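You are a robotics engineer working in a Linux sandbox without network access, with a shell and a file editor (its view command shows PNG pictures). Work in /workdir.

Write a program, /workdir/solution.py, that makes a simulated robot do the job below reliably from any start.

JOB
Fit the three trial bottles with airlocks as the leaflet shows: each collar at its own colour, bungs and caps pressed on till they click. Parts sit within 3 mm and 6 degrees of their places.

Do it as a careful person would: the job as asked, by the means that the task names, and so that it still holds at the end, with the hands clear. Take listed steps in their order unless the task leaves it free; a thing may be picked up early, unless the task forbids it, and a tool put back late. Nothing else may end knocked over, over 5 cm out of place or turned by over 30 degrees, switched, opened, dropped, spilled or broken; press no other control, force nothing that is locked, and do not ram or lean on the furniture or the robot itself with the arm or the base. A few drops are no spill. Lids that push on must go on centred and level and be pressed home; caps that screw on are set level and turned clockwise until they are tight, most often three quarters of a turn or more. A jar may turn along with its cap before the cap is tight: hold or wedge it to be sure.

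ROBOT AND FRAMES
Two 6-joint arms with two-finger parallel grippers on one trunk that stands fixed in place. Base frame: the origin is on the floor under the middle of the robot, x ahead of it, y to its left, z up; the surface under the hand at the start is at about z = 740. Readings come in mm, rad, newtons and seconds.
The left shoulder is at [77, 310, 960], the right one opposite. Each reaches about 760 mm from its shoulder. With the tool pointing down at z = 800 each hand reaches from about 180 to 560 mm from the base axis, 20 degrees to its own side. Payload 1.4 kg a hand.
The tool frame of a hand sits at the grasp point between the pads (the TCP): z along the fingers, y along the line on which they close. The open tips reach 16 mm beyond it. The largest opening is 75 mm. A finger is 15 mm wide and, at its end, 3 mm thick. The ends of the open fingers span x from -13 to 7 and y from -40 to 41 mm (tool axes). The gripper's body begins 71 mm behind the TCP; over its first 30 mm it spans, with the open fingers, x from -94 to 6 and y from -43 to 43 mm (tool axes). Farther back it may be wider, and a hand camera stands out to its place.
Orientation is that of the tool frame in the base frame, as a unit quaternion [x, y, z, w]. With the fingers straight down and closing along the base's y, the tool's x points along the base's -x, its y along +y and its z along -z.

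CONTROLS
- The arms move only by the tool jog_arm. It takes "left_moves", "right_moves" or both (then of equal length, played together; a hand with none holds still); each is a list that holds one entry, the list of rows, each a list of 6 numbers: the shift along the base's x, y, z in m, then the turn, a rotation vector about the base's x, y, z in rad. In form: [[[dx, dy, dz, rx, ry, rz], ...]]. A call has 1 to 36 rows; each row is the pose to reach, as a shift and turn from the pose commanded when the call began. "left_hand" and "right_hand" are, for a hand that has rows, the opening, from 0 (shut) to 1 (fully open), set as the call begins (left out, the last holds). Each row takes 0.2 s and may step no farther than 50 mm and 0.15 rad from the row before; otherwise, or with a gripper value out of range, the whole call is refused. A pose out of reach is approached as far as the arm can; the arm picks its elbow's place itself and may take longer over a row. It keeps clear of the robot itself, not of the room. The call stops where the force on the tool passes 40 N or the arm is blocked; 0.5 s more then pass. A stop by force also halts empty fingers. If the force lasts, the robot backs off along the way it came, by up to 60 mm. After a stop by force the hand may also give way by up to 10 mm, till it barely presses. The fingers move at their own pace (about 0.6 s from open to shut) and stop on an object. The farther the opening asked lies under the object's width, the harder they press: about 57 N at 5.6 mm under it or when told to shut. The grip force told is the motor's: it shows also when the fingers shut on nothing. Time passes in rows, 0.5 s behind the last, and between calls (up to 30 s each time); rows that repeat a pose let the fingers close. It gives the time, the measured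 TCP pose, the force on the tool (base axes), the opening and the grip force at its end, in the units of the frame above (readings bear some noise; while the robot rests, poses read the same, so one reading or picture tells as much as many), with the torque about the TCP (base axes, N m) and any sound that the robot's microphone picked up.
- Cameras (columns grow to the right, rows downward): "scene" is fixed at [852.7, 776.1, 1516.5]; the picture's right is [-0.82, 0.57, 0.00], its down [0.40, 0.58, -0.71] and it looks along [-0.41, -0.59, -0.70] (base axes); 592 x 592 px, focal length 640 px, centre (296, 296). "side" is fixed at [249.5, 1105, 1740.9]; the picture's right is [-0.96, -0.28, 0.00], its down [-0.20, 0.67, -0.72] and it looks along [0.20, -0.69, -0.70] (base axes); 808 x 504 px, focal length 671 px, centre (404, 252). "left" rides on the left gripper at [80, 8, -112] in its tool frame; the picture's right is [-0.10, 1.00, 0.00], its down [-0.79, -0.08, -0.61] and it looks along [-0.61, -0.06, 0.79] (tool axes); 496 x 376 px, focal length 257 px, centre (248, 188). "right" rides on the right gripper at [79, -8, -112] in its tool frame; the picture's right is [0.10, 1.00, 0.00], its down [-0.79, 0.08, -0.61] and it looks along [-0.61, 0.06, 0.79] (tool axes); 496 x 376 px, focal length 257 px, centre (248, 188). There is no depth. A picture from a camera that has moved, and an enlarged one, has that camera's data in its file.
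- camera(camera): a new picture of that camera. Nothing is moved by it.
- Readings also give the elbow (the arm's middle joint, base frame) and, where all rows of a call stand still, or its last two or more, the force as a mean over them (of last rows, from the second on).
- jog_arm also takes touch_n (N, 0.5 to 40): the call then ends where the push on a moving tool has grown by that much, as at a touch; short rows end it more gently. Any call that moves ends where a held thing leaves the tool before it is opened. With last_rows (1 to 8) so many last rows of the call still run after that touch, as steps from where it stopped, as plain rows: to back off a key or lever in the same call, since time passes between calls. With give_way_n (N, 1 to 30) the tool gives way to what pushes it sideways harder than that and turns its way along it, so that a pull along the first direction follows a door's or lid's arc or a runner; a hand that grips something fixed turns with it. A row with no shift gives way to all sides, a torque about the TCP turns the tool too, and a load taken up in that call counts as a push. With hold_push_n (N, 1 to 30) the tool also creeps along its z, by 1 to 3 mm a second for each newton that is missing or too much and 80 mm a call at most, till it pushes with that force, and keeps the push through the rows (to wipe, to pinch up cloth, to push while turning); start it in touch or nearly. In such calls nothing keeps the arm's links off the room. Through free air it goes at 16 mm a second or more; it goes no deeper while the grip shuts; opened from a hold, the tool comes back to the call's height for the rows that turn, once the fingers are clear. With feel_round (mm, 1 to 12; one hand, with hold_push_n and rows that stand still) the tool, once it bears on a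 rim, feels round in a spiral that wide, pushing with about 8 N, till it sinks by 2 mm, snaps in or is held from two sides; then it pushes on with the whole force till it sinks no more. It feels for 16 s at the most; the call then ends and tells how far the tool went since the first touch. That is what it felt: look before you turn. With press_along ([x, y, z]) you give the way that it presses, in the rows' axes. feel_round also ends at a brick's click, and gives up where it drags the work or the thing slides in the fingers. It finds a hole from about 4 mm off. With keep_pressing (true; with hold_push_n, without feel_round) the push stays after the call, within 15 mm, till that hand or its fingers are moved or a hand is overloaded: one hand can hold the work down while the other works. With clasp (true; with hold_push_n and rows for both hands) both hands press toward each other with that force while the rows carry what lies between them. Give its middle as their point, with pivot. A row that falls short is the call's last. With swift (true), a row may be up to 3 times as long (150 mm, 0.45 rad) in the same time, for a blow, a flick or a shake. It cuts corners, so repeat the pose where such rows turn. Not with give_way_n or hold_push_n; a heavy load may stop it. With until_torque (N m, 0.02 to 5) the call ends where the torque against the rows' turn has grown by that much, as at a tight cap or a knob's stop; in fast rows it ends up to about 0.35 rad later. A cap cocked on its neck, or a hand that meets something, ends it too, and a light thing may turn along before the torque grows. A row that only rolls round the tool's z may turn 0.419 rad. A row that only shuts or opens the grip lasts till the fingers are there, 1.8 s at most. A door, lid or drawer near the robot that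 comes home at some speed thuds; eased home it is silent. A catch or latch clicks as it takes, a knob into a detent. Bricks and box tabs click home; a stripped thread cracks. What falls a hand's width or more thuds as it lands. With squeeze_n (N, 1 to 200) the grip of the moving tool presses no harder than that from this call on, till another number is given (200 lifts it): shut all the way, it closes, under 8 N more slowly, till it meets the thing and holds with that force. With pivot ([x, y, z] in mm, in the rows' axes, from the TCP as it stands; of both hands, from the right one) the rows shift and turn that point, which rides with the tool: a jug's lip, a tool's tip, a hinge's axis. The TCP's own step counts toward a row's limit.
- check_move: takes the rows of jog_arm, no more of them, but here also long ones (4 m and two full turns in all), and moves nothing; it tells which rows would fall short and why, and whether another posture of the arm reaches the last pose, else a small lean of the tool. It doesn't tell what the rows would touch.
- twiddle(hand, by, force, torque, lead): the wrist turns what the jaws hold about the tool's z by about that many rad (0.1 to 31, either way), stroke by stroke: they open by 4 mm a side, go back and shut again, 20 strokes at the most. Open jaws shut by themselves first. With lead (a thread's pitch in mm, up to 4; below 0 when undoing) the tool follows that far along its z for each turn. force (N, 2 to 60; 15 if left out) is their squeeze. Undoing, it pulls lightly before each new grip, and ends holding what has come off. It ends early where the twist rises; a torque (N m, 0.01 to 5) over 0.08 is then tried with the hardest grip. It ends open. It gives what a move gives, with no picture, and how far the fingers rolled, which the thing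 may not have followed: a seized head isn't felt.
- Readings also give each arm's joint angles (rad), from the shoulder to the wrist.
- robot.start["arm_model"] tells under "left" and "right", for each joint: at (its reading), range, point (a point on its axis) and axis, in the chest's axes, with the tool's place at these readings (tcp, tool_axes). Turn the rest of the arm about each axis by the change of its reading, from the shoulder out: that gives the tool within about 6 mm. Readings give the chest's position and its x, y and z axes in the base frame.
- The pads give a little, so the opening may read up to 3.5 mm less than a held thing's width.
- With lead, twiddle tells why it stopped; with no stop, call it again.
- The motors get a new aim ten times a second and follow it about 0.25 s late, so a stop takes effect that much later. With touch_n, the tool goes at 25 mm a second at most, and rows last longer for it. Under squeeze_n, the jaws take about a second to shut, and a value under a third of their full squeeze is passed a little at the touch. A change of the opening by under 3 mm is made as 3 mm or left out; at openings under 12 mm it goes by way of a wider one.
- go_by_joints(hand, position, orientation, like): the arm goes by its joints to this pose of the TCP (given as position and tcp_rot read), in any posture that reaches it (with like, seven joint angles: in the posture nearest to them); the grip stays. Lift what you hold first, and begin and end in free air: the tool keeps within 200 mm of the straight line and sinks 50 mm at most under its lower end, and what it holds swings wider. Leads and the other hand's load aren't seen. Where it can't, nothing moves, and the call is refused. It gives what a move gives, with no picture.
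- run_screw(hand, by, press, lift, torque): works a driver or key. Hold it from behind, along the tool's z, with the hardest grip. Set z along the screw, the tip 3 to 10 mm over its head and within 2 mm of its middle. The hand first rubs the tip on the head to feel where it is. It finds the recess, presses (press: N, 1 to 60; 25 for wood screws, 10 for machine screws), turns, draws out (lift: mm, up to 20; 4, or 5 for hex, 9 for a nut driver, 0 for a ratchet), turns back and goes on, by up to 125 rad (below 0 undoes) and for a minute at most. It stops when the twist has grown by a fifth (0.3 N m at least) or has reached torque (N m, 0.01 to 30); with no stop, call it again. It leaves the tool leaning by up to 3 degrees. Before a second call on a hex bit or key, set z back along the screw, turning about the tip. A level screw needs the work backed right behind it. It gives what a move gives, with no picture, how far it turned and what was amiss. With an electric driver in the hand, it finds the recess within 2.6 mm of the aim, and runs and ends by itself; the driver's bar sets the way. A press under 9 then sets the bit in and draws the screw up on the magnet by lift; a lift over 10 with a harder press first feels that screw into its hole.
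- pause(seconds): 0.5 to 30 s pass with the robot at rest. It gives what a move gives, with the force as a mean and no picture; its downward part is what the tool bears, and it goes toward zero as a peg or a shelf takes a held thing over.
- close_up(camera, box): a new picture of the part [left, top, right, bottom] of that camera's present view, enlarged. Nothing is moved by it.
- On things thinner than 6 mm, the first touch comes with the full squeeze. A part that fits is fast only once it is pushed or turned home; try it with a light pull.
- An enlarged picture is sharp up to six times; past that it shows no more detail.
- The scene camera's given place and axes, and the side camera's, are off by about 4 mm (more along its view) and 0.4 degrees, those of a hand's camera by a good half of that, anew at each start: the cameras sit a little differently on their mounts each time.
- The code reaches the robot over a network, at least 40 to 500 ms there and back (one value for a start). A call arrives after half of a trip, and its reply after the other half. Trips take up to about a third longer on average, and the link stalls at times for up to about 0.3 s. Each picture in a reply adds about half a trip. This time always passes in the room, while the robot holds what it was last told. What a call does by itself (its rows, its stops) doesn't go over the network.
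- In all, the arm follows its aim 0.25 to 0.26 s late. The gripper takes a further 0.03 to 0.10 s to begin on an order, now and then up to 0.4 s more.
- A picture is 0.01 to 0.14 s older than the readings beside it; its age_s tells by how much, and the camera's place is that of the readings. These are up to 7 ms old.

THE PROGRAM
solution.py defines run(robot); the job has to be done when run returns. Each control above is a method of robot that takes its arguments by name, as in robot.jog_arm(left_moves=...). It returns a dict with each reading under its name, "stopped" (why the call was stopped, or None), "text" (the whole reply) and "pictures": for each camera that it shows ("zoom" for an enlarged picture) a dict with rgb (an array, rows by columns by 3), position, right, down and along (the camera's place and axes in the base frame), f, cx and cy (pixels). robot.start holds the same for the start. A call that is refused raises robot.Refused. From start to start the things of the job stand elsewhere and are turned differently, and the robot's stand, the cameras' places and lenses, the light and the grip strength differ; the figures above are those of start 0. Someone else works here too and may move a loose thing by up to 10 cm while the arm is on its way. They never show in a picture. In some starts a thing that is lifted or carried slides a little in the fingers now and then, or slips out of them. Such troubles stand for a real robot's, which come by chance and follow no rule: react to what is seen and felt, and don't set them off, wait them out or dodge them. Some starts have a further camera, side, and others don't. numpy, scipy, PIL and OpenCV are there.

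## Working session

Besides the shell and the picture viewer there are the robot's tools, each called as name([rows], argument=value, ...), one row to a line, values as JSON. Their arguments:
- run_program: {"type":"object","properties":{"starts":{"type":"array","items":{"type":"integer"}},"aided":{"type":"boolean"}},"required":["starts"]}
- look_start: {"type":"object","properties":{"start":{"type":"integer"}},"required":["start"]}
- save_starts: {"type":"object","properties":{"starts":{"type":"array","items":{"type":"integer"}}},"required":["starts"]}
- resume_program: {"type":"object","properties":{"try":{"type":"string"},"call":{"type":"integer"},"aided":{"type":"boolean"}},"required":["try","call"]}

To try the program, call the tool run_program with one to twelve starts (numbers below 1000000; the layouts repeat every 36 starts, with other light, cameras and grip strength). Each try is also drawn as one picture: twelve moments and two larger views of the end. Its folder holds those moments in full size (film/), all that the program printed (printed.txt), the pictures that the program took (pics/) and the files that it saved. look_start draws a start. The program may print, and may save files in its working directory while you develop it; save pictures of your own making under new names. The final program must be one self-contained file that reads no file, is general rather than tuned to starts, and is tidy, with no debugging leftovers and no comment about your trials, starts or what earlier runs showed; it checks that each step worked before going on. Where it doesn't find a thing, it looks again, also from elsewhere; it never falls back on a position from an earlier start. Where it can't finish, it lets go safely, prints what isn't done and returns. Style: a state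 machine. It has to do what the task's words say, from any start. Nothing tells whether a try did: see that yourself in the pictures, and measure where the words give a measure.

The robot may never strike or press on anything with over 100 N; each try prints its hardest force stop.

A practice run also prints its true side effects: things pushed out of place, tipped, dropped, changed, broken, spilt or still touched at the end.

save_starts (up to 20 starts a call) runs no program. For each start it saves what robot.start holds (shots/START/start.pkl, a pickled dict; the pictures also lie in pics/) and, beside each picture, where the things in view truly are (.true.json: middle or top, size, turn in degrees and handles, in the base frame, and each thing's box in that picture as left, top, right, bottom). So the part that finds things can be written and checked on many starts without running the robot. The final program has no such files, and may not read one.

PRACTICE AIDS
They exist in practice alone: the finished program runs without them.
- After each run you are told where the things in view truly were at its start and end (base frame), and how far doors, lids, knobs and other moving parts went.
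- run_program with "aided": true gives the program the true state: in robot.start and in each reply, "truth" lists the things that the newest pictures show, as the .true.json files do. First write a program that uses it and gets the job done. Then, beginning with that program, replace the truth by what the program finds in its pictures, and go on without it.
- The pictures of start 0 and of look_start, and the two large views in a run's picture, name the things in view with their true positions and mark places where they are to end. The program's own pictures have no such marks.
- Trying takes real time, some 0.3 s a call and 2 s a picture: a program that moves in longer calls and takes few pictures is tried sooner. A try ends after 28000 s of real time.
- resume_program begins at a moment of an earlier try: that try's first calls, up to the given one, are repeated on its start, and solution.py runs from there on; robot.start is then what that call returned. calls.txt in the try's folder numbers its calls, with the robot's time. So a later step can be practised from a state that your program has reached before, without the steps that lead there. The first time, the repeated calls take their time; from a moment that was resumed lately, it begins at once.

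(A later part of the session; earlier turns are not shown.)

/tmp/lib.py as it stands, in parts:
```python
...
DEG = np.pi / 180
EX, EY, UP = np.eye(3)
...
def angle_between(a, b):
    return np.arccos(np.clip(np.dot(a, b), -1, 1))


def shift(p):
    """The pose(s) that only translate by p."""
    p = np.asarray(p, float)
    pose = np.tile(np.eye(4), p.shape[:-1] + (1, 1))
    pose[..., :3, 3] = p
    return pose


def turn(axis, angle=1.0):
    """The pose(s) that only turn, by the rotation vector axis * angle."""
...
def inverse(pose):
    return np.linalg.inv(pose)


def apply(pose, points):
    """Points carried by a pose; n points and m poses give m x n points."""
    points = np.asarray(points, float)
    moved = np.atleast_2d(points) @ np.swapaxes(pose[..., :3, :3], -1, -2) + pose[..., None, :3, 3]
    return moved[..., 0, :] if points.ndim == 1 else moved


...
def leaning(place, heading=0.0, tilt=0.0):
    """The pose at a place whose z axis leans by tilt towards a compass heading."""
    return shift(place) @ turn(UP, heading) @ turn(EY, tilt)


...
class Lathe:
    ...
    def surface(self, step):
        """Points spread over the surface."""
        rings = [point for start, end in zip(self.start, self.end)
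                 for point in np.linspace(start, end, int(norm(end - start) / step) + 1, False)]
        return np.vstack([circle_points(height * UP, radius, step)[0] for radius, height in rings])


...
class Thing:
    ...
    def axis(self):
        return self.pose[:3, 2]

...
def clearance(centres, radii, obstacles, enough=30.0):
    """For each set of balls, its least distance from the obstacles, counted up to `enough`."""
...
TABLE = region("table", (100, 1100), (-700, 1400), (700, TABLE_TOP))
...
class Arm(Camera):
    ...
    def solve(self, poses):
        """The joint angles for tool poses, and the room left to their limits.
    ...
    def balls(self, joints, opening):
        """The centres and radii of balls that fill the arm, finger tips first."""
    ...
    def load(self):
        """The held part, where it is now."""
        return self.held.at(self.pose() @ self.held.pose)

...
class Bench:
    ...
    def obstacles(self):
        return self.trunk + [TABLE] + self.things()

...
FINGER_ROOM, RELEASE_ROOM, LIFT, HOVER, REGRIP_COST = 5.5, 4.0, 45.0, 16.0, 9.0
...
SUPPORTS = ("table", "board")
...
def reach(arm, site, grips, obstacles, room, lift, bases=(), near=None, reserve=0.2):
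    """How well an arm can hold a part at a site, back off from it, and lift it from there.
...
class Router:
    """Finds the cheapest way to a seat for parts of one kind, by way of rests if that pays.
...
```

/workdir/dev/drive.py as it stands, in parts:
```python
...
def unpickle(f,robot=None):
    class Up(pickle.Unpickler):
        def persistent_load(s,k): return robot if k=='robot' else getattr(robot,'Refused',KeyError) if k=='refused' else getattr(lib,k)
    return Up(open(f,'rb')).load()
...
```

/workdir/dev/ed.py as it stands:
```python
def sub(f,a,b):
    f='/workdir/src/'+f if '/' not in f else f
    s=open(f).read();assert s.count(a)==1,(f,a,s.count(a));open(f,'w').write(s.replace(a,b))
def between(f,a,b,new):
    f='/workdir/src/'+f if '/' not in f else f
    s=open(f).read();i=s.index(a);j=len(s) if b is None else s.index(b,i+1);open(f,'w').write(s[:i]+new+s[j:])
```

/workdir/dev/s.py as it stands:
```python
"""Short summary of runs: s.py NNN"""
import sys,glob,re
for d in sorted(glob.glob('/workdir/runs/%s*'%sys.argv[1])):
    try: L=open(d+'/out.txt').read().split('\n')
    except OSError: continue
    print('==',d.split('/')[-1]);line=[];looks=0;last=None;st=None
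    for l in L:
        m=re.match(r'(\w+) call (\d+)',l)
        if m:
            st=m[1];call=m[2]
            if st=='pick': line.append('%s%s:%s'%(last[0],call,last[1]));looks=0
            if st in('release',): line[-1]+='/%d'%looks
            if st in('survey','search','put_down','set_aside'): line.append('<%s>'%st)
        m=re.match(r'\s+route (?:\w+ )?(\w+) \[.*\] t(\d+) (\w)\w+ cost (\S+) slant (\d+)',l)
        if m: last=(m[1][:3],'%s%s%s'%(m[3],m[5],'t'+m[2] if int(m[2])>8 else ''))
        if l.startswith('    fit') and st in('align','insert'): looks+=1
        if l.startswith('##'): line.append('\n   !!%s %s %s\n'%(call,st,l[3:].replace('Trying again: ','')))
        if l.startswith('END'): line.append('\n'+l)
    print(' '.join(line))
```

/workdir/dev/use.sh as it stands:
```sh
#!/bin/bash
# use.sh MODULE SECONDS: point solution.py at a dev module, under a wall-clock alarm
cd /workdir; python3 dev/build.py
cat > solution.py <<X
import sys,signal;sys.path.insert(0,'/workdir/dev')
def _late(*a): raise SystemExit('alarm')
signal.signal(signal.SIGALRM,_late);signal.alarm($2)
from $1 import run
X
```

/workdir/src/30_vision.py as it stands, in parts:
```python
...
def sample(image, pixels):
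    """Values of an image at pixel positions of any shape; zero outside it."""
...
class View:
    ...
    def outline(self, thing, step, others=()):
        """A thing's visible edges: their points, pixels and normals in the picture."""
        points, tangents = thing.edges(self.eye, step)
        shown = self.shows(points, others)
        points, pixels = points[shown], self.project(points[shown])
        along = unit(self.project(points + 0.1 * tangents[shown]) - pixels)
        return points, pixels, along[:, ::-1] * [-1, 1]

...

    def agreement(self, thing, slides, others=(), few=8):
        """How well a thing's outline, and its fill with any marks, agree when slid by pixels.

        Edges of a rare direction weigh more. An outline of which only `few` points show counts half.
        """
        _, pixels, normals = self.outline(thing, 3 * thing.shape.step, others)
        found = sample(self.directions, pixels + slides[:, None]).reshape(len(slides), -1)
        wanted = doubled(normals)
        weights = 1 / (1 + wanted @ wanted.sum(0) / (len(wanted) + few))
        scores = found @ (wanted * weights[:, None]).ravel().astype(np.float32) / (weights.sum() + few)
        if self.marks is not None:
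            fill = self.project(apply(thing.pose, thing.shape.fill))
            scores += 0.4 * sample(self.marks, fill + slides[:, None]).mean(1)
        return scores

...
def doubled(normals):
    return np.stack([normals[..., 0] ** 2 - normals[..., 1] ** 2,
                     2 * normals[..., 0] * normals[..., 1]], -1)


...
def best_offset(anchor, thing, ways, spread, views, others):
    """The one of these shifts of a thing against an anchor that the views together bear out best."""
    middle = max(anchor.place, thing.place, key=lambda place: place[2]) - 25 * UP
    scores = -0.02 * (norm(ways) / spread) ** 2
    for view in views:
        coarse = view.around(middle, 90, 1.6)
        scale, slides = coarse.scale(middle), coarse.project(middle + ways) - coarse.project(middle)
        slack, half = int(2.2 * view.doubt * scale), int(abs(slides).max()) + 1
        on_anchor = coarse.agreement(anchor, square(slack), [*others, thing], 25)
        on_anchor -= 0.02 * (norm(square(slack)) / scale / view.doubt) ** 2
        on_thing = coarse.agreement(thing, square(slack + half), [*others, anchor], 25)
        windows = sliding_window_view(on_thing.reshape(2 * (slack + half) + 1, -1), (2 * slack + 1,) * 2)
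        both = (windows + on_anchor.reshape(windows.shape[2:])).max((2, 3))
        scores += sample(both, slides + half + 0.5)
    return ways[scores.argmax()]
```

```bash
cd /workdir/dev; cat > e.py <<'X'
from ed import *
between('30_vision.py','    def agreement(','        if self.marks is not None:','''    def agreement(self, thing, slides, others=(), even=False):
        """How well a thing's outline, and its fill with any marks, agree when slid by pixels.

        With `even`, edges of a rare direction weigh more, and a short outline counts for less.
        """
        _, pixels, normals = self.outline(thing, 3 * thing.shape.step, others)
        found = sample(self.directions, pixels + slides[:, None]).reshape(len(slides), -1)
        wanted, few = doubled(normals), 25 if even else 8
        weights = 1 / (1 + even * wanted @ wanted.sum(0) / (len(wanted) + few))
        scores = found @ (wanted * weights[:, None]).ravel().astype(np.float32) / (weights.sum() + few)
''')
sub('30_vision.py','[*others, thing], 25)','[*others, thing], even=True)')
sub('30_vision.py','[*others, anchor], 25)','[*others, anchor], even=True)')
X
python3 e.py; ./use.sh drive 3300; timeout 500 python3 t_parts.py 9 12 21 2>&1 | tail -30; timeout 60 python3 -c "print(1)"
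```

```text
9 64.2s [28] 18
   bott 0.52; bott 0.53; bott 0.48; red  0.63; yell 0.69; gree 0.68; bung 0.64; bell 0.57; bell 0.61; bell 0.66; bung 0.59; bung 0.52 ?[454. 290. 760.] 120; body 0.40; body 0.43; body 0.40; cap 0.74 ?[ 440. -212.  755.] 0; cap 0.69 ?[ 347. -183.  746.] 0; cap 0.74
12 44.5s [22] 18
   bott 0.60; bott 0.56; bott 0.47 ![ 9.  1. -1.] 0/0; red  0.62; yell 0.68; gree 0.64; bung 0.63; bell 0.61; bung 0.63; bung 0.61 ?[340. 420. 752.] 0; bell 0.63; bell 0.66 ![-3. -5.  8.] 2/0; body 0.44 ![ 2.  9. -9.] 0/0; body 0.41; body 0.36; cap 0.70 ?[ 466. -158.  745.] 1; cap 0.71 ?[341. -34. 746.] 0; cap 0.75
21 49.2s [23] 18
   bott 0.52; bott 0.57; bott 0.53; red  0.67; yell 0.65; gree 0.64; bung 0.62 ?[378. 316. 762.] 0; bung 0.63; bell 0.63; bell 0.68; bung 0.51; bell 0.70; body 0.31 ?[ 720. -277.  756.] 90; body 0.44; body 0.38; cap 0.67; cap 0.71 ?[ 330. -169.  745.] 1; cap 0.75 ?[ 336. -232.  747.] 3
   MISSED [('body', array([ 697.52, -270.73,  755.  ]), 90)]
1
```

run_program(starts=[3,9,12,21], aided=true)

```text
start 3: the program ran to its end; ended at 1541 s after 729 calls; force stops 0; side effects: none; picture: runs/030_start3/film.png
truly, at the start (base frame, mm): trial bottle stand middle [521.0, 99.0, 755.0], turned -123.0 degrees; amber bottle middle [690.0, 494.0, 765.0], turned -91.0 degrees; red collar middle [502.0, 355.0, 755.0], turned 127.0 degrees; airlock body middle [617.0, -205.0, 771.0], turned -98.0 degrees; airlock bell middle [604.0, -93.0, 753.0], turned 179.0 degrees; amber bottle middle [596.0, 387.0, 800.0], turned -143.0 degrees; yellow collar middle [504.0, 282.0, 755.0], turned 79.0 degrees; airlock body middle [454.0, -104.0, 781.0], turned -79.0 degrees; airlock bell middle [577.0, -149.0, 763.0],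 turned -135.0 degrees; amber bottle middle [571.0, 304.0, 800.0], turned -90.0 degrees; green collar middle [510.0, 451.0, 755.0], turned -173.0 degrees; airlock body middle [612.0, -290.0, 771.0], turned 85.0 degrees; airlock bell middle [296.0, -110.0, 750.0], turned 86.0 degrees; bung middle [348.0, 514.0, 752.0], turned -100.0 degrees; airlock cap middle [348.0, -64.0, 755.0], turned 173.0 degrees; bung middle [355.0, 388.0, 752.0], turned 62.0 degrees
truly, at the end (base frame, mm): trial bottle stand middle [521.0, 99.0, 755.0], turned -123.0 degrees; amber bottle middle [525.0, 95.0, 800.0], turned -136.0 degrees; red collar middle [570.0, 166.0, 835.0], turned 107.0 degrees; airlock body middle [525.0, 95.0, 872.0], turned -57.0 degrees; airlock bell middle [477.0, 25.0, 882.0], turned -155.0 degrees; amber bottle middle [571.0, 166.0, 800.0], turned -179.0 degrees; yellow collar middle [525.0, 95.0, 835.0], turned 60.0 degrees; airlock body middle [478.0, 26.0, 872.0], turned -69.0 degrees; airlock bell middle [527.0, 96.0, 882.0], turned -95.0 degrees; amber bottle middle [478.0, 26.0, 800.0], turned -124.0 degrees; green collar middle [479.0, 25.0, 835.0], turned 137.0 degrees; airlock body middle [571.0, 166.0, 872.0], turned 64.0 degrees; airlock bell middle [570.0, 166.0, 882.0], turned -119.0 degrees; bung middle [478.0, 26.0, 850.0], turned -150.0 degrees; airlock cap middle [525.0, 95.0, 901.0], turned -153.0 degrees; bung middle [571.0, 166.0, 850.0], turned 15.0 degrees
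Trying again: the fingers did not get round the bell.
Trying again: the cap sits badly in the grip.

start 9: the program ran to its end; ended at 1706 s after 1043 calls; force stops 0; side effects: none; picture: runs/030_start9/film.png
truly, at the start (base frame, mm): trial bottle stand middle [430.0, 143.0, 755.0], turned -80.0 degrees; amber bottle middle [700.0, 539.0, 765.0], turned 91.0 degrees; red collar middle [474.0, 474.0, 755.0], turned 2.0 degrees; airlock body middle [449.0, -107.0, 781.0], turned -176.0 degrees; airlock bell middle [661.0, -94.0, 750.0], turned 89.0 degrees; amber bottle middle [662.0, 454.0, 790.0], turned 140.0 degrees; yellow collar middle [536.0, 347.0, 755.0], turned -15.0 degrees; airlock body middle [507.0, -79.0, 766.0], turned -90.0 degrees; airlock bell middle [645.0, 19.0, 750.0], turned -31.0 degrees; amber bottle middle [711.0, 354.0, 783.0], turned 86.0 degrees; green collar middle [547.0, 540.0, 755.0], turned 73.0 degrees; airlock body middle [523.0, -173.0, 781.0], turned -1.0 degrees; airlock bell middle [649.0, -195.0, 753.0], turned -178.0 degrees; bung middle [421.0, 547.0, 762.0], turned 10.0 degrees; airlock cap middle [349.0, -33.0, 745.0], turned 140.0 degrees; bung middle [369.0, 423.0, 754.0], turned -58.0 degrees
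truly, at the end (base frame, mm): trial bottle stand middle [430.0, 143.0, 755.0], turned -80.0 degrees; amber bottle middle [434.0, 143.0, 800.0], turned 101.0 degrees; red collar middle [418.0, 228.0, 835.0], turned -4.0 degrees; airlock body middle [449.0, 60.0, 872.0], turned -168.0 degrees; airlock bell middle [435.0, 143.0, 882.0], turned 128.0 degrees; amber bottle middle [449.0, 60.0, 800.0], turned 88.0 degrees; yellow collar middle [433.0, 144.0, 835.0], turned -176.0 degrees; airlock body middle [419.0, 228.0, 872.0], turned 57.0 degrees; airlock bell middle [645.0, 19.0, 750.0], turned -31.0 degrees; amber bottle middle [419.0, 227.0, 800.0], turned 8.0 degrees; green collar middle [450.0, 59.0, 835.0], turned 9.0 degrees; airlock body middle [434.0, 143.0, 872.0], turned 38.0 degrees; airlock bell middle [450.0, 59.0, 882.0], turned -132.0 degrees; bung middle [449.0, 60.0, 850.0], turned -54.0 degrees; airlock cap middle [349.0, -33.0, 745.0], turned 140.0 degrees; bung middle [434.0, 143.0, 850.0], turned 174.0 degrees
Trying again: the bottle slipped out of the grip.
Trying again: the bottle would not stay in place.
Trying again: the bung is not where it was.
Trying again: the bung is not where it was.
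Trying again: the body sits badly in the grip.
Trying again: the bell would not stay in place.
Trying again: no bell is in reach.
Trying again: no bell is in reach.
Trying again: no bell is in reach.
Trying again: no bell is in reach.
Trying again: no bell is in reach.
Trying again: no bell is in reach.
Trying again: no bell is in reach.
Trying again: no bell is in reach.
Trying again: no bell is in reach.
Not done: the bell at the red label.
Not done: the cap at the red label.
Not done: the cap at the yellow label.
Not done: the cap at the green label.

start 12: the program ran to its end; ended at 1294 s after 729 calls; force stops 0; side effects: none; picture: runs/030_start12/film.png
truly, at the start (base frame, mm): trial bottle stand middle [526.0, 257.0, 755.0], turned -136.0 degrees; amber bottle middle [620.0, 639.0, 800.0], turned -110.0 degrees; red collar middle [532.0, 563.0, 755.0], turned -174.0 degrees; airlock body middle [385.0, 69.0, 781.0], turned -137.0 degrees; airlock bell middle [555.0, 116.0, 750.0], turned 13.0 degrees; amber bottle middle [607.0, 544.0, 800.0], turned -90.0 degrees; yellow collar middle [509.0, 464.0, 755.0], turned 54.0 degrees; airlock body middle [708.0, -15.0, 756.0], turned 87.0 degrees; airlock bell middle [477.0, 106.0, 753.0], turned 179.0 degrees; amber bottle middle [591.0, 449.0, 800.0], turned -87.0 degrees; green collar middle [522.0, 624.0, 755.0], turned -90.0 degrees; airlock body middle [541.0, -34.0, 781.0], turned 7.0 degrees; airlock bell middle [359.0, -104.0, 753.0], turned -24.0 degrees; bung middle [387.0, 662.0, 752.0], turned 63.0 degrees; airlock cap middle [462.0, -12.0, 755.0], turned -167.0 degrees; bung middle [379.0, 528.0, 752.0], turned -152.0 degrees
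truly, at the end (base frame, mm): trial bottle stand middle [526.0, 257.0, 755.0], turned -136.0 degrees; amber bottle middle [529.0, 254.0, 800.0], turned 173.0 degrees; red collar middle [589.0, 312.0, 835.0], turned 155.0 degrees; airlock body middle [468.0, 195.0, 872.0], turned -124.0 degrees; airlock bell middle [555.0, 116.0, 750.0], turned 13.0 degrees; amber bottle middle [589.0, 313.0, 800.0], turned -123.0 degrees; yellow collar middle [530.0, 254.0, 835.0], turned 22.0 degrees; airlock body middle [708.0, -15.0, 756.0], turned 87.0 degrees; airlock bell middle [477.0, 106.0, 753.0], turned 179.0 degrees; amber bottle middle [467.0, 195.0, 800.0], turned -119.0 degrees; green collar middle [467.0, 195.0, 835.0], turned -137.0 degrees; airlock body middle [589.0, 313.0, 872.0], turned 6.0 degrees; airlock bell middle [359.0, -104.0, 753.0], turned -24.0 degrees; bung middle [589.0, 313.0, 850.0], turned 45.0 degrees; airlock cap middle [462.0, -12.0, 755.0], turned -167.0 degrees; bung middle [529.0, 254.0, 850.0], turned 175.0 degrees
Trying again: no body is in reach.
Trying again: no body is in reach.
Trying again: no body is in reach.
Trying again: no body is in reach.
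Trying again: no body is in reach.
Trying again: no body is in reach.
Trying again: no body is in reach.
Trying again: no body is in reach.
Trying again: no body is in reach.
Not done: the body at the yellow label.
Not done: the bell at the red label.
Not done: the bell at the yellow label.
Not done: the bell at the green label.
Not done: the cap at the red label.
Not done: the cap at the yellow label.
Not done: the cap at the green label.

start 21: the program ran to its end; ended at 1302 s after 901 calls; force stops 0; side effects: none; picture: runs/030_start21/film.png
truly, at the start (base frame, mm): trial bottle stand middle [519.0, 103.0, 755.0], turned 27.0 degrees; amber bottle middle [646.0, 487.0, 790.0], turned 109.0 degrees; red collar middle [490.0, 381.0, 755.0], turned 135.0 degrees; airlock body middle [707.0, -268.0, 755.0], turned 85.0 degrees; airlock bell middle [432.0, -198.0, 763.0], turned -23.0 degrees; amber bottle middle [560.0, 376.0, 800.0], turned -96.0 degrees; yellow collar middle [455.0, 273.0, 755.0], turned 18.0 degrees; airlock body middle [535.0, -239.0, 781.0], turned 164.0 degrees; airlock bell middle [540.0, -190.0, 763.0], turned -75.0 degrees; amber bottle middle [667.0, 376.0, 790.0], turned 78.0 degrees; green collar middle [483.0, 464.0, 755.0], turned -96.0 degrees; airlock body middle [626.0, -102.0, 781.0], turned 121.0 degrees; airlock bell middle [661.0, -201.0, 753.0], turned 92.0 degrees; bung middle [378.0, 534.0, 754.0], turned 95.0 degrees; airlock cap middle [379.0, -82.0, 754.0], turned 47.0 degrees; bung middle [415.0, 401.0, 762.0], turned 139.0 degrees
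truly, at the end (base frame, mm): trial bottle stand middle [519.0, 103.0, 755.0], turned 27.0 degrees; amber bottle middle [593.0, 145.0, 800.0], turned 76.0 degrees; red collar middle [442.0, 68.0, 835.0], turned 86.0 degrees; airlock body middle [707.0, -268.0, 755.0], turned 85.0 degrees; airlock bell middle [432.0, -198.0, 763.0], turned -23.0 degrees; amber bottle middle [442.0, 68.0, 800.0], turned -144.0 degrees; yellow collar middle [518.0, 106.0, 835.0], turned -3.0 degrees; airlock body middle [442.0, 68.0, 872.0], turned -155.0 degrees; airlock bell middle [540.0, -190.0, 763.0], turned -75.0 degrees; amber bottle middle [518.0, 107.0, 800.0], turned 15.0 degrees; green collar middle [594.0, 144.0, 835.0], turned -128.0 degrees; airlock body middle [518.0, 107.0, 872.0], turned 164.0 degrees; airlock bell middle [661.0, -201.0, 753.0], turned 92.0 degrees; bung middle [593.0, 145.0, 850.0], turned -5.0 degrees; airlock cap middle [379.0, -82.0, 754.0], turned 47.0 degrees; bung middle [442.0, 68.0, 850.0], turned 92.0 degrees
Trying again: the bung is not in the grip.
Trying again: the bung slipped out of the grip.
Trying again: the bung slipped out of the grip.
Trying again: the body would not go in.
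Trying again: no body is in reach.
Trying again: no body is in reach.
Trying again: no body is in reach.
Trying again: no body is in reach.
Trying again: no body is in reach.
Trying again: no body is in reach.
Trying again: no body is in reach.
Trying again: no body is in reach.
Trying again: no body is in reach.
Not done: the body at the green label.
Not done: the bell at the red label.
Not done: the bell at the yellow label.
Not done: the bell at the green label.
Not done: the cap at the red label.
Not done: the cap at the yellow label.
Not done: the cap at the green label.
```

```bash
cd /workdir/dev; python3 s.py 030; ls ../shots | wc -l; python3 - <<'X'
import json,glob,numpy as np,pickle
for n in range(36):
    T={}
    for f in glob.glob(f'/workdir/shots/{n}/**/*.true.json',recursive=True):
        d=json.load(open(f))
        for t in (d if isinstance(d,list) else d.get('things',d)):
            T[(t['name'],tuple(np.round(t['centre'])))]=t
    o=[]
    for (nm,c),t in T.items():
        if 'stand' in nm: continue
        c=np.array(c);r=min(np.hypot(c[0]-60,c[1]-s*300) for s in(1,-1))
        if r>615: o.append('%s %s r%d t%s'%(nm.split()[-1],c.astype(int),r,t.get('tilt')))
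    print(n,'; '.join(o))
X
```

```text
== 030_start12
<survey> bot82:l23/5 bot111:l35/5 bot140:l45/4 col167:l11/4 col193:l23/4 col219:l23/4 bun245:l11/3 bun277:l11/7 bun322:l23/4 bod361:l11/4 bod392:l35/4 
   !!419 choose no body is in reach.
 <survey> 
   !!461 choose no body is in reach.
 <survey> 
   !!499 choose no body is in reach.
 <survey> 
   !!538 choose no body is in reach.
 <survey> 
   !!578 choose no body is in reach.
 <survey> 
   !!615 choose no body is in reach.
 <survey> 
   !!653 choose no body is in reach.
 <survey> 
   !!691 choose no body is in reach.
 <survey> 
   !!729 choose no body is in reach.
 
   !!729 finish Not done: the body at the yellow label.
 
   !!729 finish Not done: the bell at the red label.
 
   !!729 finish Not done: the bell at the yellow label.
 
   !!729 finish Not done: the bell at the green label.
 
   !!729 finish Not done: the cap at the red label.
 
   !!729 finish Not done: the cap at the yellow label.
 
   !!729 finish Not done: the cap at the green label.
 
END fitted 11 hitches 9 real=1077 cpu=188
== 030_start21
<survey> bot82:l23/4 bot109:l45/6 bot141:l45/4 col168:l11/4 col194:l23/5 col223:l35/5 bun252:l11/3 bun287:l23/3 bun323:l65t61 
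   !!323 pick the bung is not in the grip.
 <search> bun346:l65t61 
   !!346 pick the bung slipped out of the grip.
 <search> bun368:l54t60 
   !!368 pick the bung slipped out of the grip.
 <search> <survey> bun421:l53t61/3 bod455:r35 
   !!507 insert the body would not go in.
 <set_aside> <put_down> bod528:r65t11/4 bod561:r45/4 
   !!589 choose no body is in reach.
 <survey> 
   !!629 choose no body is in reach.
 <survey> 
   !!667 choose no body is in reach.
 <survey> 
   !!705 choose no body is in reach.
 <survey> 
   !!744 choose no body is in reach.
 <survey> 
   !!783 choose no body is in reach.
 <survey> 
   !!822 choose no body is in reach.
 <survey> 
   !!862 choose no body is in reach.
 <survey> 
   !!901 choose no body is in reach.
 
   !!901 finish Not done: the body at the green label.
 
   !!901 finish Not done: the bell at the red label.
 
   !!901 finish Not done: the bell at the yellow label.
 
   !!901 finish Not done: the bell at the green label.
 
   !!901 finish Not done: the cap at the red label.
 
   !!901 finish Not done: the cap at the yellow label.
 
   !!901 finish Not done: the cap at the green label.
 
END fitted 11 hitches 9 real=1169 cpu=237
== 030_start3
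<survey> bot82:l23/4 bot110:l23/5 bot139:l129t89 <put_down> bot158:l64t92/5 col187:l23/5 col216:l23/4 col242:l23/4 bun268:l23/3 bun302:l23/3 bun334:l23/4 bod370:l23/5 bod403:r45/4 bod434:r65/5 bel471:r35/7 bel515:r105t92 
   !!515 pick the fingers did not get round the bell.
 bel524:r45/3 bel557:r89t88 <put_down> bel572:r78t88/4 cap607:l24 
   !!611 carry the cap sits badly in the grip.
 <set_aside> <put_down> cap628:r35/3 cap661:l23/3 cap697:l35/4 
END fitted 18 hitches 0 real=1470 cpu=313
== 030_start9
<survey> bot80:l35/4 bot108:l105t66 <put_down> bot128:l65t92/4 bot159:l130t89 
   !!159 pick the bottle slipped out of the grip.
 <search> bot176:l130t89 <put_down> 
   !!189 approach the bottle would not stay in place.
 <search> bot224:l65t91/3 col248:l0/5 col278:l0/4 col303:l23/5 bun334:l11/3 bun369:l65t62/3 bun401:l117t119 <put_down> 
   !!412 approach the bung is not where it was.
 <search> 
   !!423 approach the bung is not where it was.
 <search> bun439:l65t99/3 bod473:l23/4 bod504:r45/5 bod541:l65t90 
   !!546 carry the body sits badly in the grip.
 <set_aside> <put_down> bod558:l44t90/5 bel595:r35/5 bel642:r130t87 <put_down> 
   !!654 approach the bell would not stay in place.
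 <search> bel698:r78t86/5 
   !!730 choose no bell is in reach.
 <survey> 
   !!770 choose no bell is in reach.
 <survey> 
   !!808 choose no bell is in reach.
 <survey> 
   !!847 choose no bell is in reach.
 <survey> 
   !!886 choose no bell is in reach.
 <survey> 
   !!924 choose no bell is in reach.
 <survey> 
   !!963 choose no bell is in reach.
 <survey> 
   !!1002 choose no bell is in reach.
 <survey> 
   !!1043 choose no bell is in reach.
 
   !!1043 finish Not done: the bell at the red label.
 
   !!1043 finish Not done: the cap at the red label.
 
   !!1043 finish Not done: the cap at the yellow label.
 
   !!1043 finish Not done: the cap at the green label.
 
END fitted 14 hitches 9 real=1587 cpu=378
36
0 bell [652   8 753] r660 t0
1 bottle [611 591 800] r623 t0; bell [ 654 -122  753] r620 t0; bottle [646 494 800] r617 t0
2 
3 bottle [690 494 765] r659 t90
4 
5 
6 bottle [738 511 765] r710 t90; bell [662 -47 750] r653 t88; bottle [686 311 765] r626 t90; bell [ 660 -147  753] r619 t0
7 body [ 677 -178  771] r628 t0; bell [654 -31 753] r652 t0
8 bottle [721 587 765] r720 t90; bell [649 -92 750] r624 t88; bottle [691 481 766] r656 t90; bottle [684 329 791] r624 t46
9 bottle [700 539 765] r683 t90; bell [661 -94 750] r635 t88; bottle [662 454 790] r621 t0; bell [645  19 750] r648 t90; bottle [711 354 783] r653 t65
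10 bell [ 669 -107  753] r638 t0
11 
12 bottle [620 639 800] r654 t0; body [708 -15 756] r707 t90
13 
14 
15 
16 
17 
18 
19 
20 
21 bottle [646 487 790] r615 t0; body [ 707 -268  755] r647 t90
22 
23 
24 bottle [682 540 766] r666 t90; bottle [698 434 765] r651 t90
25 bottle [665 531 790] r647 t0; body [666 -99 771] r638 t0; bell [651 -40 753] r645 t0; bottle [687 377 765] r631 t90; body [659  18 756] r662 t90
26 
27 bottle [616 596 800] r629 t0; body [667 -17 771] r669 t0; bottle [694 373 765] r638 t90; bell [641 -96 750] r615 t88
28 bottle [661 511 765] r636 t90; bell [620  -3 753] r633 t0
29 bottle [606 630 765] r637 t90
30 bottle [589 730 765] r681 t90
31 body [ 674 -208  781] r620 t0; body [ 719 -127  755] r681 t90; bottle [679 312 782] r619 t67
32 bottle [648 510 790] r624 t0; bottle [714 312 765] r654 t90; body [ 666 -123  771] r631 t0
33 
34 bell [621  30 753] r622 t0; body [632 -30 771] r632 t0
35 
```

```bash
cd /workdir/dev; cat > t_far.py <<'X'
from drive import *
import glob
def ck(run,call):
    d=glob.glob('/workdir/runs/%s'%run)[0];f=[x for x in sorted(glob.glob(d+'/ck/*.pkl')) if int(x.split('/')[-1][:4])>=call][0]
    return unpickle(f)[0]
if __name__=='__main__':
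  s=pickle.load(open('/workdir/shots/0/start.pkl','rb'));print([np.round(j['range'],2) for j in s['arm_model']['left']['joints']] if 'joints' in s['arm_model']['left'] else s['arm_model']['left'])
  for run,call,kind in (('030_start12',420,'body'),('030_start21',590,'body'),('030_start9',731,'bell')):
    job=ck(run,call);B=job.bench
    ro=Router(job.rig.arms,B,kind,[])
    for t in B.loose:
        if t.kind!=kind: continue
        print(run,t.place,t.axis,t.score,'seats',ro.seats.min((0,2)))
        ob=[o for o in B.obstacles() if o is not t]
        site=leaning(t.place,np.arctan2(t.axis[1],t.axis[0]),angle_between(t.axis,UP))
        for a in job.rig.arms:
            for nm,o in (('none',[]),('table',[TABLE]),('supp',[x for x in ob if x.kind in SUPPORTS]),('all',ob)):
                r=reach(a,site,ro.grips,o,FINGER_ROOM,LIFT);k=r.costs.argmin()
                print('  ',a.name,nm,np.isfinite(r.costs).sum(),r.costs.min().round(1),'tilt',(angle_between(-r.tools[k][:3,2],UP)/DEG).round(),a.solve(r.tools[k])[0].round(2).tolist())
        print('   near',[(o.kind,clearance(apply(t.pose,t.shape.surface(5)),0,[o],99.).round()) for o in ob if clearance(apply(t.pose,t.shape.surface(5)),0,[o],99.)<90])
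X
python3 t_far.py
```

```text
{'at': [-0.54437, 0.09093, 0.0, 1.78844, 1.26851, 1.57987, -0.5339], 'range': [[-2.58309, 3.01942], [-1.53589, 2.05949], [0.0, 0.0], [0.03491, 3.05433], [-1.53589, 1.53589], [0.03491, 3.10669], [-2.05949, 2.05949]], 'point': [[60.0, 300.0, -40.9], [77.1, 310.3, 0.0], [77.1, 310.3, 0.0], [97.6, 322.7, 262.9], [312.9, 453.1, 245.7], [346.3, 473.3, 171.4], [312.1, 453.0, 136.4]], 'axis': [[0.0, 0.0, -1.0], [-0.5179, 0.8555, 0.0], [0.0, 0.0, 0.0], [-0.5179, 0.8555, 0.0], [-0.5179, 0.8555, 0.0], [0.8555, 0.5178, -0.0063], [0.01, -0.0045, 0.9999]], 'slides': [False, False, False, False, False, False, False], 'tcp': [266.8, 453.1, 5.8], 'tool_axes': [[-0.9999, -0.0104, 0.01], [-0.0103, 0.9999, 0.0046], [-0.01, 0.0045, -0.9999]]}
030_start12 [705.7 -30.9 755.6] [ 1.  -0.1  0. ] 0.41051265317988184 seats [ 0.8 38.4]
   left none 49 3.3 tilt 56.0 [-0.45, 1.29, 0.94, -0.12, -0.03, -0.64]
   left table 4 3.8 tilt 52.0 [-0.5, 1.36, 0.71, 0.14, -0.22, -0.48]
   left supp 2 3.9 tilt 57.0 [-0.36, 1.4, 0.76, -0.03, 0.29, -0.77]
   left all 0 inf tilt 90.0 [-0.4, 1.83, 0.22, 2.62, 0.29, 0.01]
   right none 53 3.3 tilt 56.0 [0.41, 1.31, 0.93, -0.07, 0.06, 0.66]
   right table 4 3.5 tilt 57.0 [0.32, 1.36, 0.86, -0.05, -0.27, 0.79]
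   right supp 2 3.5 tilt 57.0 [0.32, 1.36, 0.86, -0.05, -0.27, 0.79]
   right all 0 inf tilt 90.0 [0.34, 1.84, 0.24, 2.66, -0.37, -0.04]
   near [('table', np.float64(0.0)), ('board', np.float64(44.0)), ('rack', np.float64(69.0))]
030_start21 [ 719.7 -273.1  755.5] [-1.   0.1  0. ] 0.3471521894509058 seats [1.9 6.6]
   left none 0 inf tilt 89.0 [-0.83, 1.92, 0.24, -0.54, -0.73, 3.13]
   left table 0 inf tilt 89.0 [-0.83, 1.92, 0.24, -0.54, -0.73, 3.13]
   left supp 0 inf tilt 89.0 [-0.83, 1.92, 0.24, -0.54, -0.73, 3.13]
   left all 0 inf tilt 89.0 [-0.83, 1.92, 0.24, -0.54, -0.73, 3.13]
   right none 62 2.0 tilt 44.0 [0.09, 1.25, 0.89, 0.21, 0.14, 0.11]
   right table 5 2.0 tilt 44.0 [0.09, 1.21, 0.95, 0.19, 0.14, 0.11]
   right supp 5 2.0 tilt 44.0 [0.09, 1.21, 0.95, 0.19, 0.14, 0.11]
   right all 0 inf tilt 89.0 [0.11, 1.74, 0.99, -1.17, 0.22, -3.16]
   near [('table', np.float64(-0.0)), ('board', np.float64(63.0)), ('rack', np.float64(88.0)), ('bell', np.float64(52.0))]
030_start9 [643.7   9.3 750.7] [-0.5 -0.9 -0. ] 0.5843976753608147 seats [0.2 3.9]
   left none 218 1.4 tilt 30.0 [-0.55, 1.25, 0.86, 0.47, -0.02, 1.51]
   left table 1 2.0 tilt 45.0 [-0.45, 1.17, 1.05, 0.1, 0.05, 0.02]
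   left supp 1 2.0 tilt 45.0 [-0.45, 1.17, 1.05, 0.1, 0.05, 0.02]
   left all 0 inf tilt 92.0 [-0.71, 1.93, 0.23, 2.65, -1.37, -0.2]
   right none 180 2.3 tilt 41.0 [0.48, 1.28, 0.8, 0.34, -0.18, -0.57]
   right table 10 3.1 tilt 47.0 [0.39, 1.31, 0.77, 0.32, -0.49, -0.46]
   right supp 7 3.4 tilt 41.0 [0.48, 1.28, 0.8, 0.34, -0.18, -0.57]
   right all 0 inf tilt 92.0 [0.33, 1.91, 0.66, -1.09, -0.72, -3.1]
   near [('table', np.float64(-0.0)), ('board', np.float64(11.0)), ('rack', np.float64(26.0)), ('leaflet', np.float64(87.0))]
```

View /workdir/runs/030_start12/film.png

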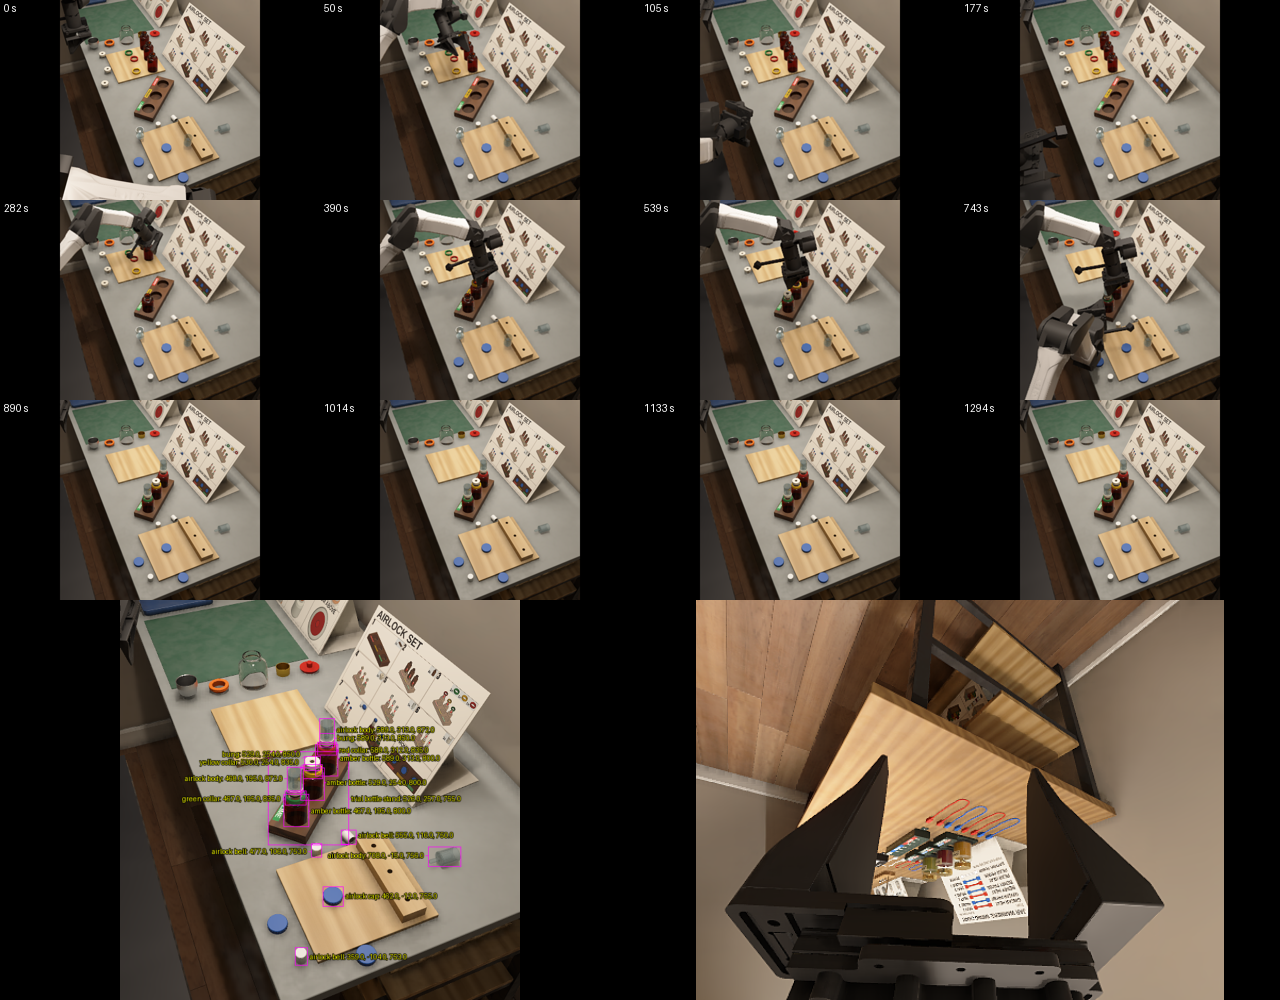

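```bash
cd /workdir/dev; cat > t_far2.py <<'X'
from t_far import *
rng=np.random.default_rng(0)
def dense(a,t,ob,skew,N=400000):
    part=PARTS[t.kind];mid=part.shape.height/2;site=leaning(t.place,np.arctan2(t.axis[1],t.axis[0]),angle_between(t.axis,UP));out=[]
    for radius,low,high,_,_ in part.bands:
        sl=rng.uniform(-160,160,N)*DEG;h=rng.uniform(low-3,high+3,N);d=rng.uniform(3,15,N);sp=rng.uniform(0,6.283,N);sk=rng.uniform(-skew,skew,N)*DEG
        g=shift((h-mid)[:,None]*UP)@turn(EY,np.pi+sl)@shift(-d[:,None]*UP)@turn(UP,sk)
        T=site@turn(UP,sp)@g
        k=np.flatnonzero(T[:,2,2]<-.2);q,room=a.solve(T[k]);k=k[room>.005];q=q[room>.005]
        axis=(np.arange(low,high,0.5)[:,None]-mid)*UP
        x,_,z=np.moveaxis(apply(inverse(g[k]),axis),-1,0);c=.5*((z<15.7)&(z>-12)&(x<5)&(x>.83*z-19)).sum(1)
        k,q,c=k[c>=4],q[c>=4],c[c>=4]
        if not len(k): continue
        w=2*radius/np.cos(sk[k])+abs(np.tan(sk[k]))*25+8
        C,r=a.balls(q,w);C,r=C[:,:-4],r[:-4];nf=2*len(FINGER_BALLS)
        own=clearance(C,r,[t],5.);tips=clearance(C[:,:nf],r[:nf],ob,20.);rest=clearance(C[:,nf:],r[nf:],ob,40.)
        m=np.where((own>0)&(tips>.7),rest,-99);i=m.argmax()
        out.append('R%.0f n%d best %.0f tilt %.0f skew %.0f h%.0f d%.0f c%.0f q%s'%(radius,(m>0).sum(),m[i],np.arccos(-T[k[i],2,2])/DEG,sk[k[i]]/DEG,h[k[i]],d[k[i]],c[i],q[i].round(2).tolist()))
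    return out
for run,call,kind in (('030_start12',420,'body'),('030_start21',590,'body'),('030_start9',731,'bell')):
    job=ck(run,call);B=job.bench
    for t in B.loose:
        if t.kind!=kind: continue
        ob=[o for o in B.obstacles() if o is not t];print(run)
        for a in job.rig.arms:
            for skew in (0,20,35):
                for o in dense(a,t,ob,skew): print('  ',a.name,skew,o)
X
timeout 500 python3 t_far2.py
```

```text
030_start12
   left 0 R16 n0 best -4 tilt 54 skew 0 h20 d12 c4 q[-0.5, 1.45, 0.55, 0.18, -0.24, -0.47]
   left 0 R4 n437 best 11 tilt 49 skew 0 h5 d14 c6 q[-0.48, 1.39, 0.61, 0.25, -0.13, -0.51]
   left 20 R16 n0 best -6 tilt 56 skew -5 h24 d14 c6 q[-0.5, 1.4, 0.67, 0.07, -0.26, -0.54]
   left 20 R4 n239 best 13 tilt 49 skew -8 h4 d15 c4 q[-0.51, 1.4, 0.58, 0.29, -0.26, -0.58]
   left 35 R16 n0 best -8 tilt 55 skew -0 h27 d13 c9 q[-0.48, 1.42, 0.64, 0.08, -0.17, -0.53]
   left 35 R4 n174 best 10 tilt 48 skew -4 h1 d11 c6 q[-0.49, 1.41, 0.58, 0.29, -0.17, -0.56]
   right 0 R16 n0 best -4 tilt 54 skew 0 h23 d14 c4 q[0.47, 1.47, 0.52, 0.26, 0.29, 0.47]
   right 0 R4 n462 best 13 tilt 47 skew 0 h3 d13 c6 q[0.45, 1.44, 0.52, 0.38, 0.16, 0.52]
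   right 20 R16 n0 best -4 tilt 54 skew 9 h23 d12 c6 q[0.46, 1.45, 0.57, 0.22, 0.29, 0.61]
   right 20 R4 n290 best 11 tilt 48 skew -9 h2 d12 c6 q[0.44, 1.4, 0.6, 0.31, 0.11, 0.42]
   right 35 R16 n0 best -4 tilt 52 skew -16 h19 d11 c5 q[0.43, 1.47, 0.51, 0.27, 0.1, 0.32]
   right 35 R4 n188 best 10 tilt 47 skew -13 h-1 d8 c7 q[0.43, 1.46, 0.49, 0.38, 0.04, 0.37]
030_start21
   right 0 R16 n178 best 16 tilt 34 skew 0 h65 d10 c6 q[0.08, 1.39, 0.49, 0.65, 0.1, 0.13]
   right 0 R4 n0 best -3 tilt 64 skew 0 h3 d11 c9 q[-0.12, 1.58, 0.49, 0.03, -0.57, 0.69]
   right 20 R16 n290 best 22 tilt 37 skew 18 h59 d14 c6 q[-0.02, 1.31, 0.69, 0.49, -0.16, 0.51]
   right 20 R4 n0 best -2 tilt 57 skew -8 h1 d13 c6 q[-0.08, 1.51, 0.5, 0.18, -0.4, 0.37]
   right 35 R16 n483 best 32 tilt 39 skew -25 h50 d14 c9 q[0.0, 1.41, 0.49, 0.58, -0.23, -0.16]
   right 35 R4 n0 best -5 tilt 58 skew -3 h2 d14 c8 q[-0.08, 1.46, 0.62, 0.09, -0.38, 0.45]
030_start9
   left 0 R10 n85 best 40 tilt 33 skew 0 h8 d15 c11 q[-0.38, 1.22, 0.9, 0.41, -0.03, -1.49]
   left 20 R10 n27 best 40 tilt 27 skew 0 h2 d15 c7 q[-0.36, 1.41, 0.47, 0.76, 0.02, -1.46]
   left 35 R10 n13 best 31 tilt 28 skew 6 h18 d15 c12 q[-0.42, 1.37, 0.54, 0.72, -0.09, -1.42]
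   right 0 R10 n31 best 15 tilt 38 skew 0 h21 d14 c6 q[0.52, 1.35, 0.63, 0.48, -0.06, -0.58]
   right 20 R10 n17 best 10 tilt 38 skew 3 h25 d13 c4 q[0.49, 1.34, 0.64, 0.49, -0.13, -0.52]
   right 35 R10 n76 best 19 tilt 41 skew 28 h23 d13 c6 q[0.5, 1.3, 0.74, 0.37, -0.03, -0.14]
```

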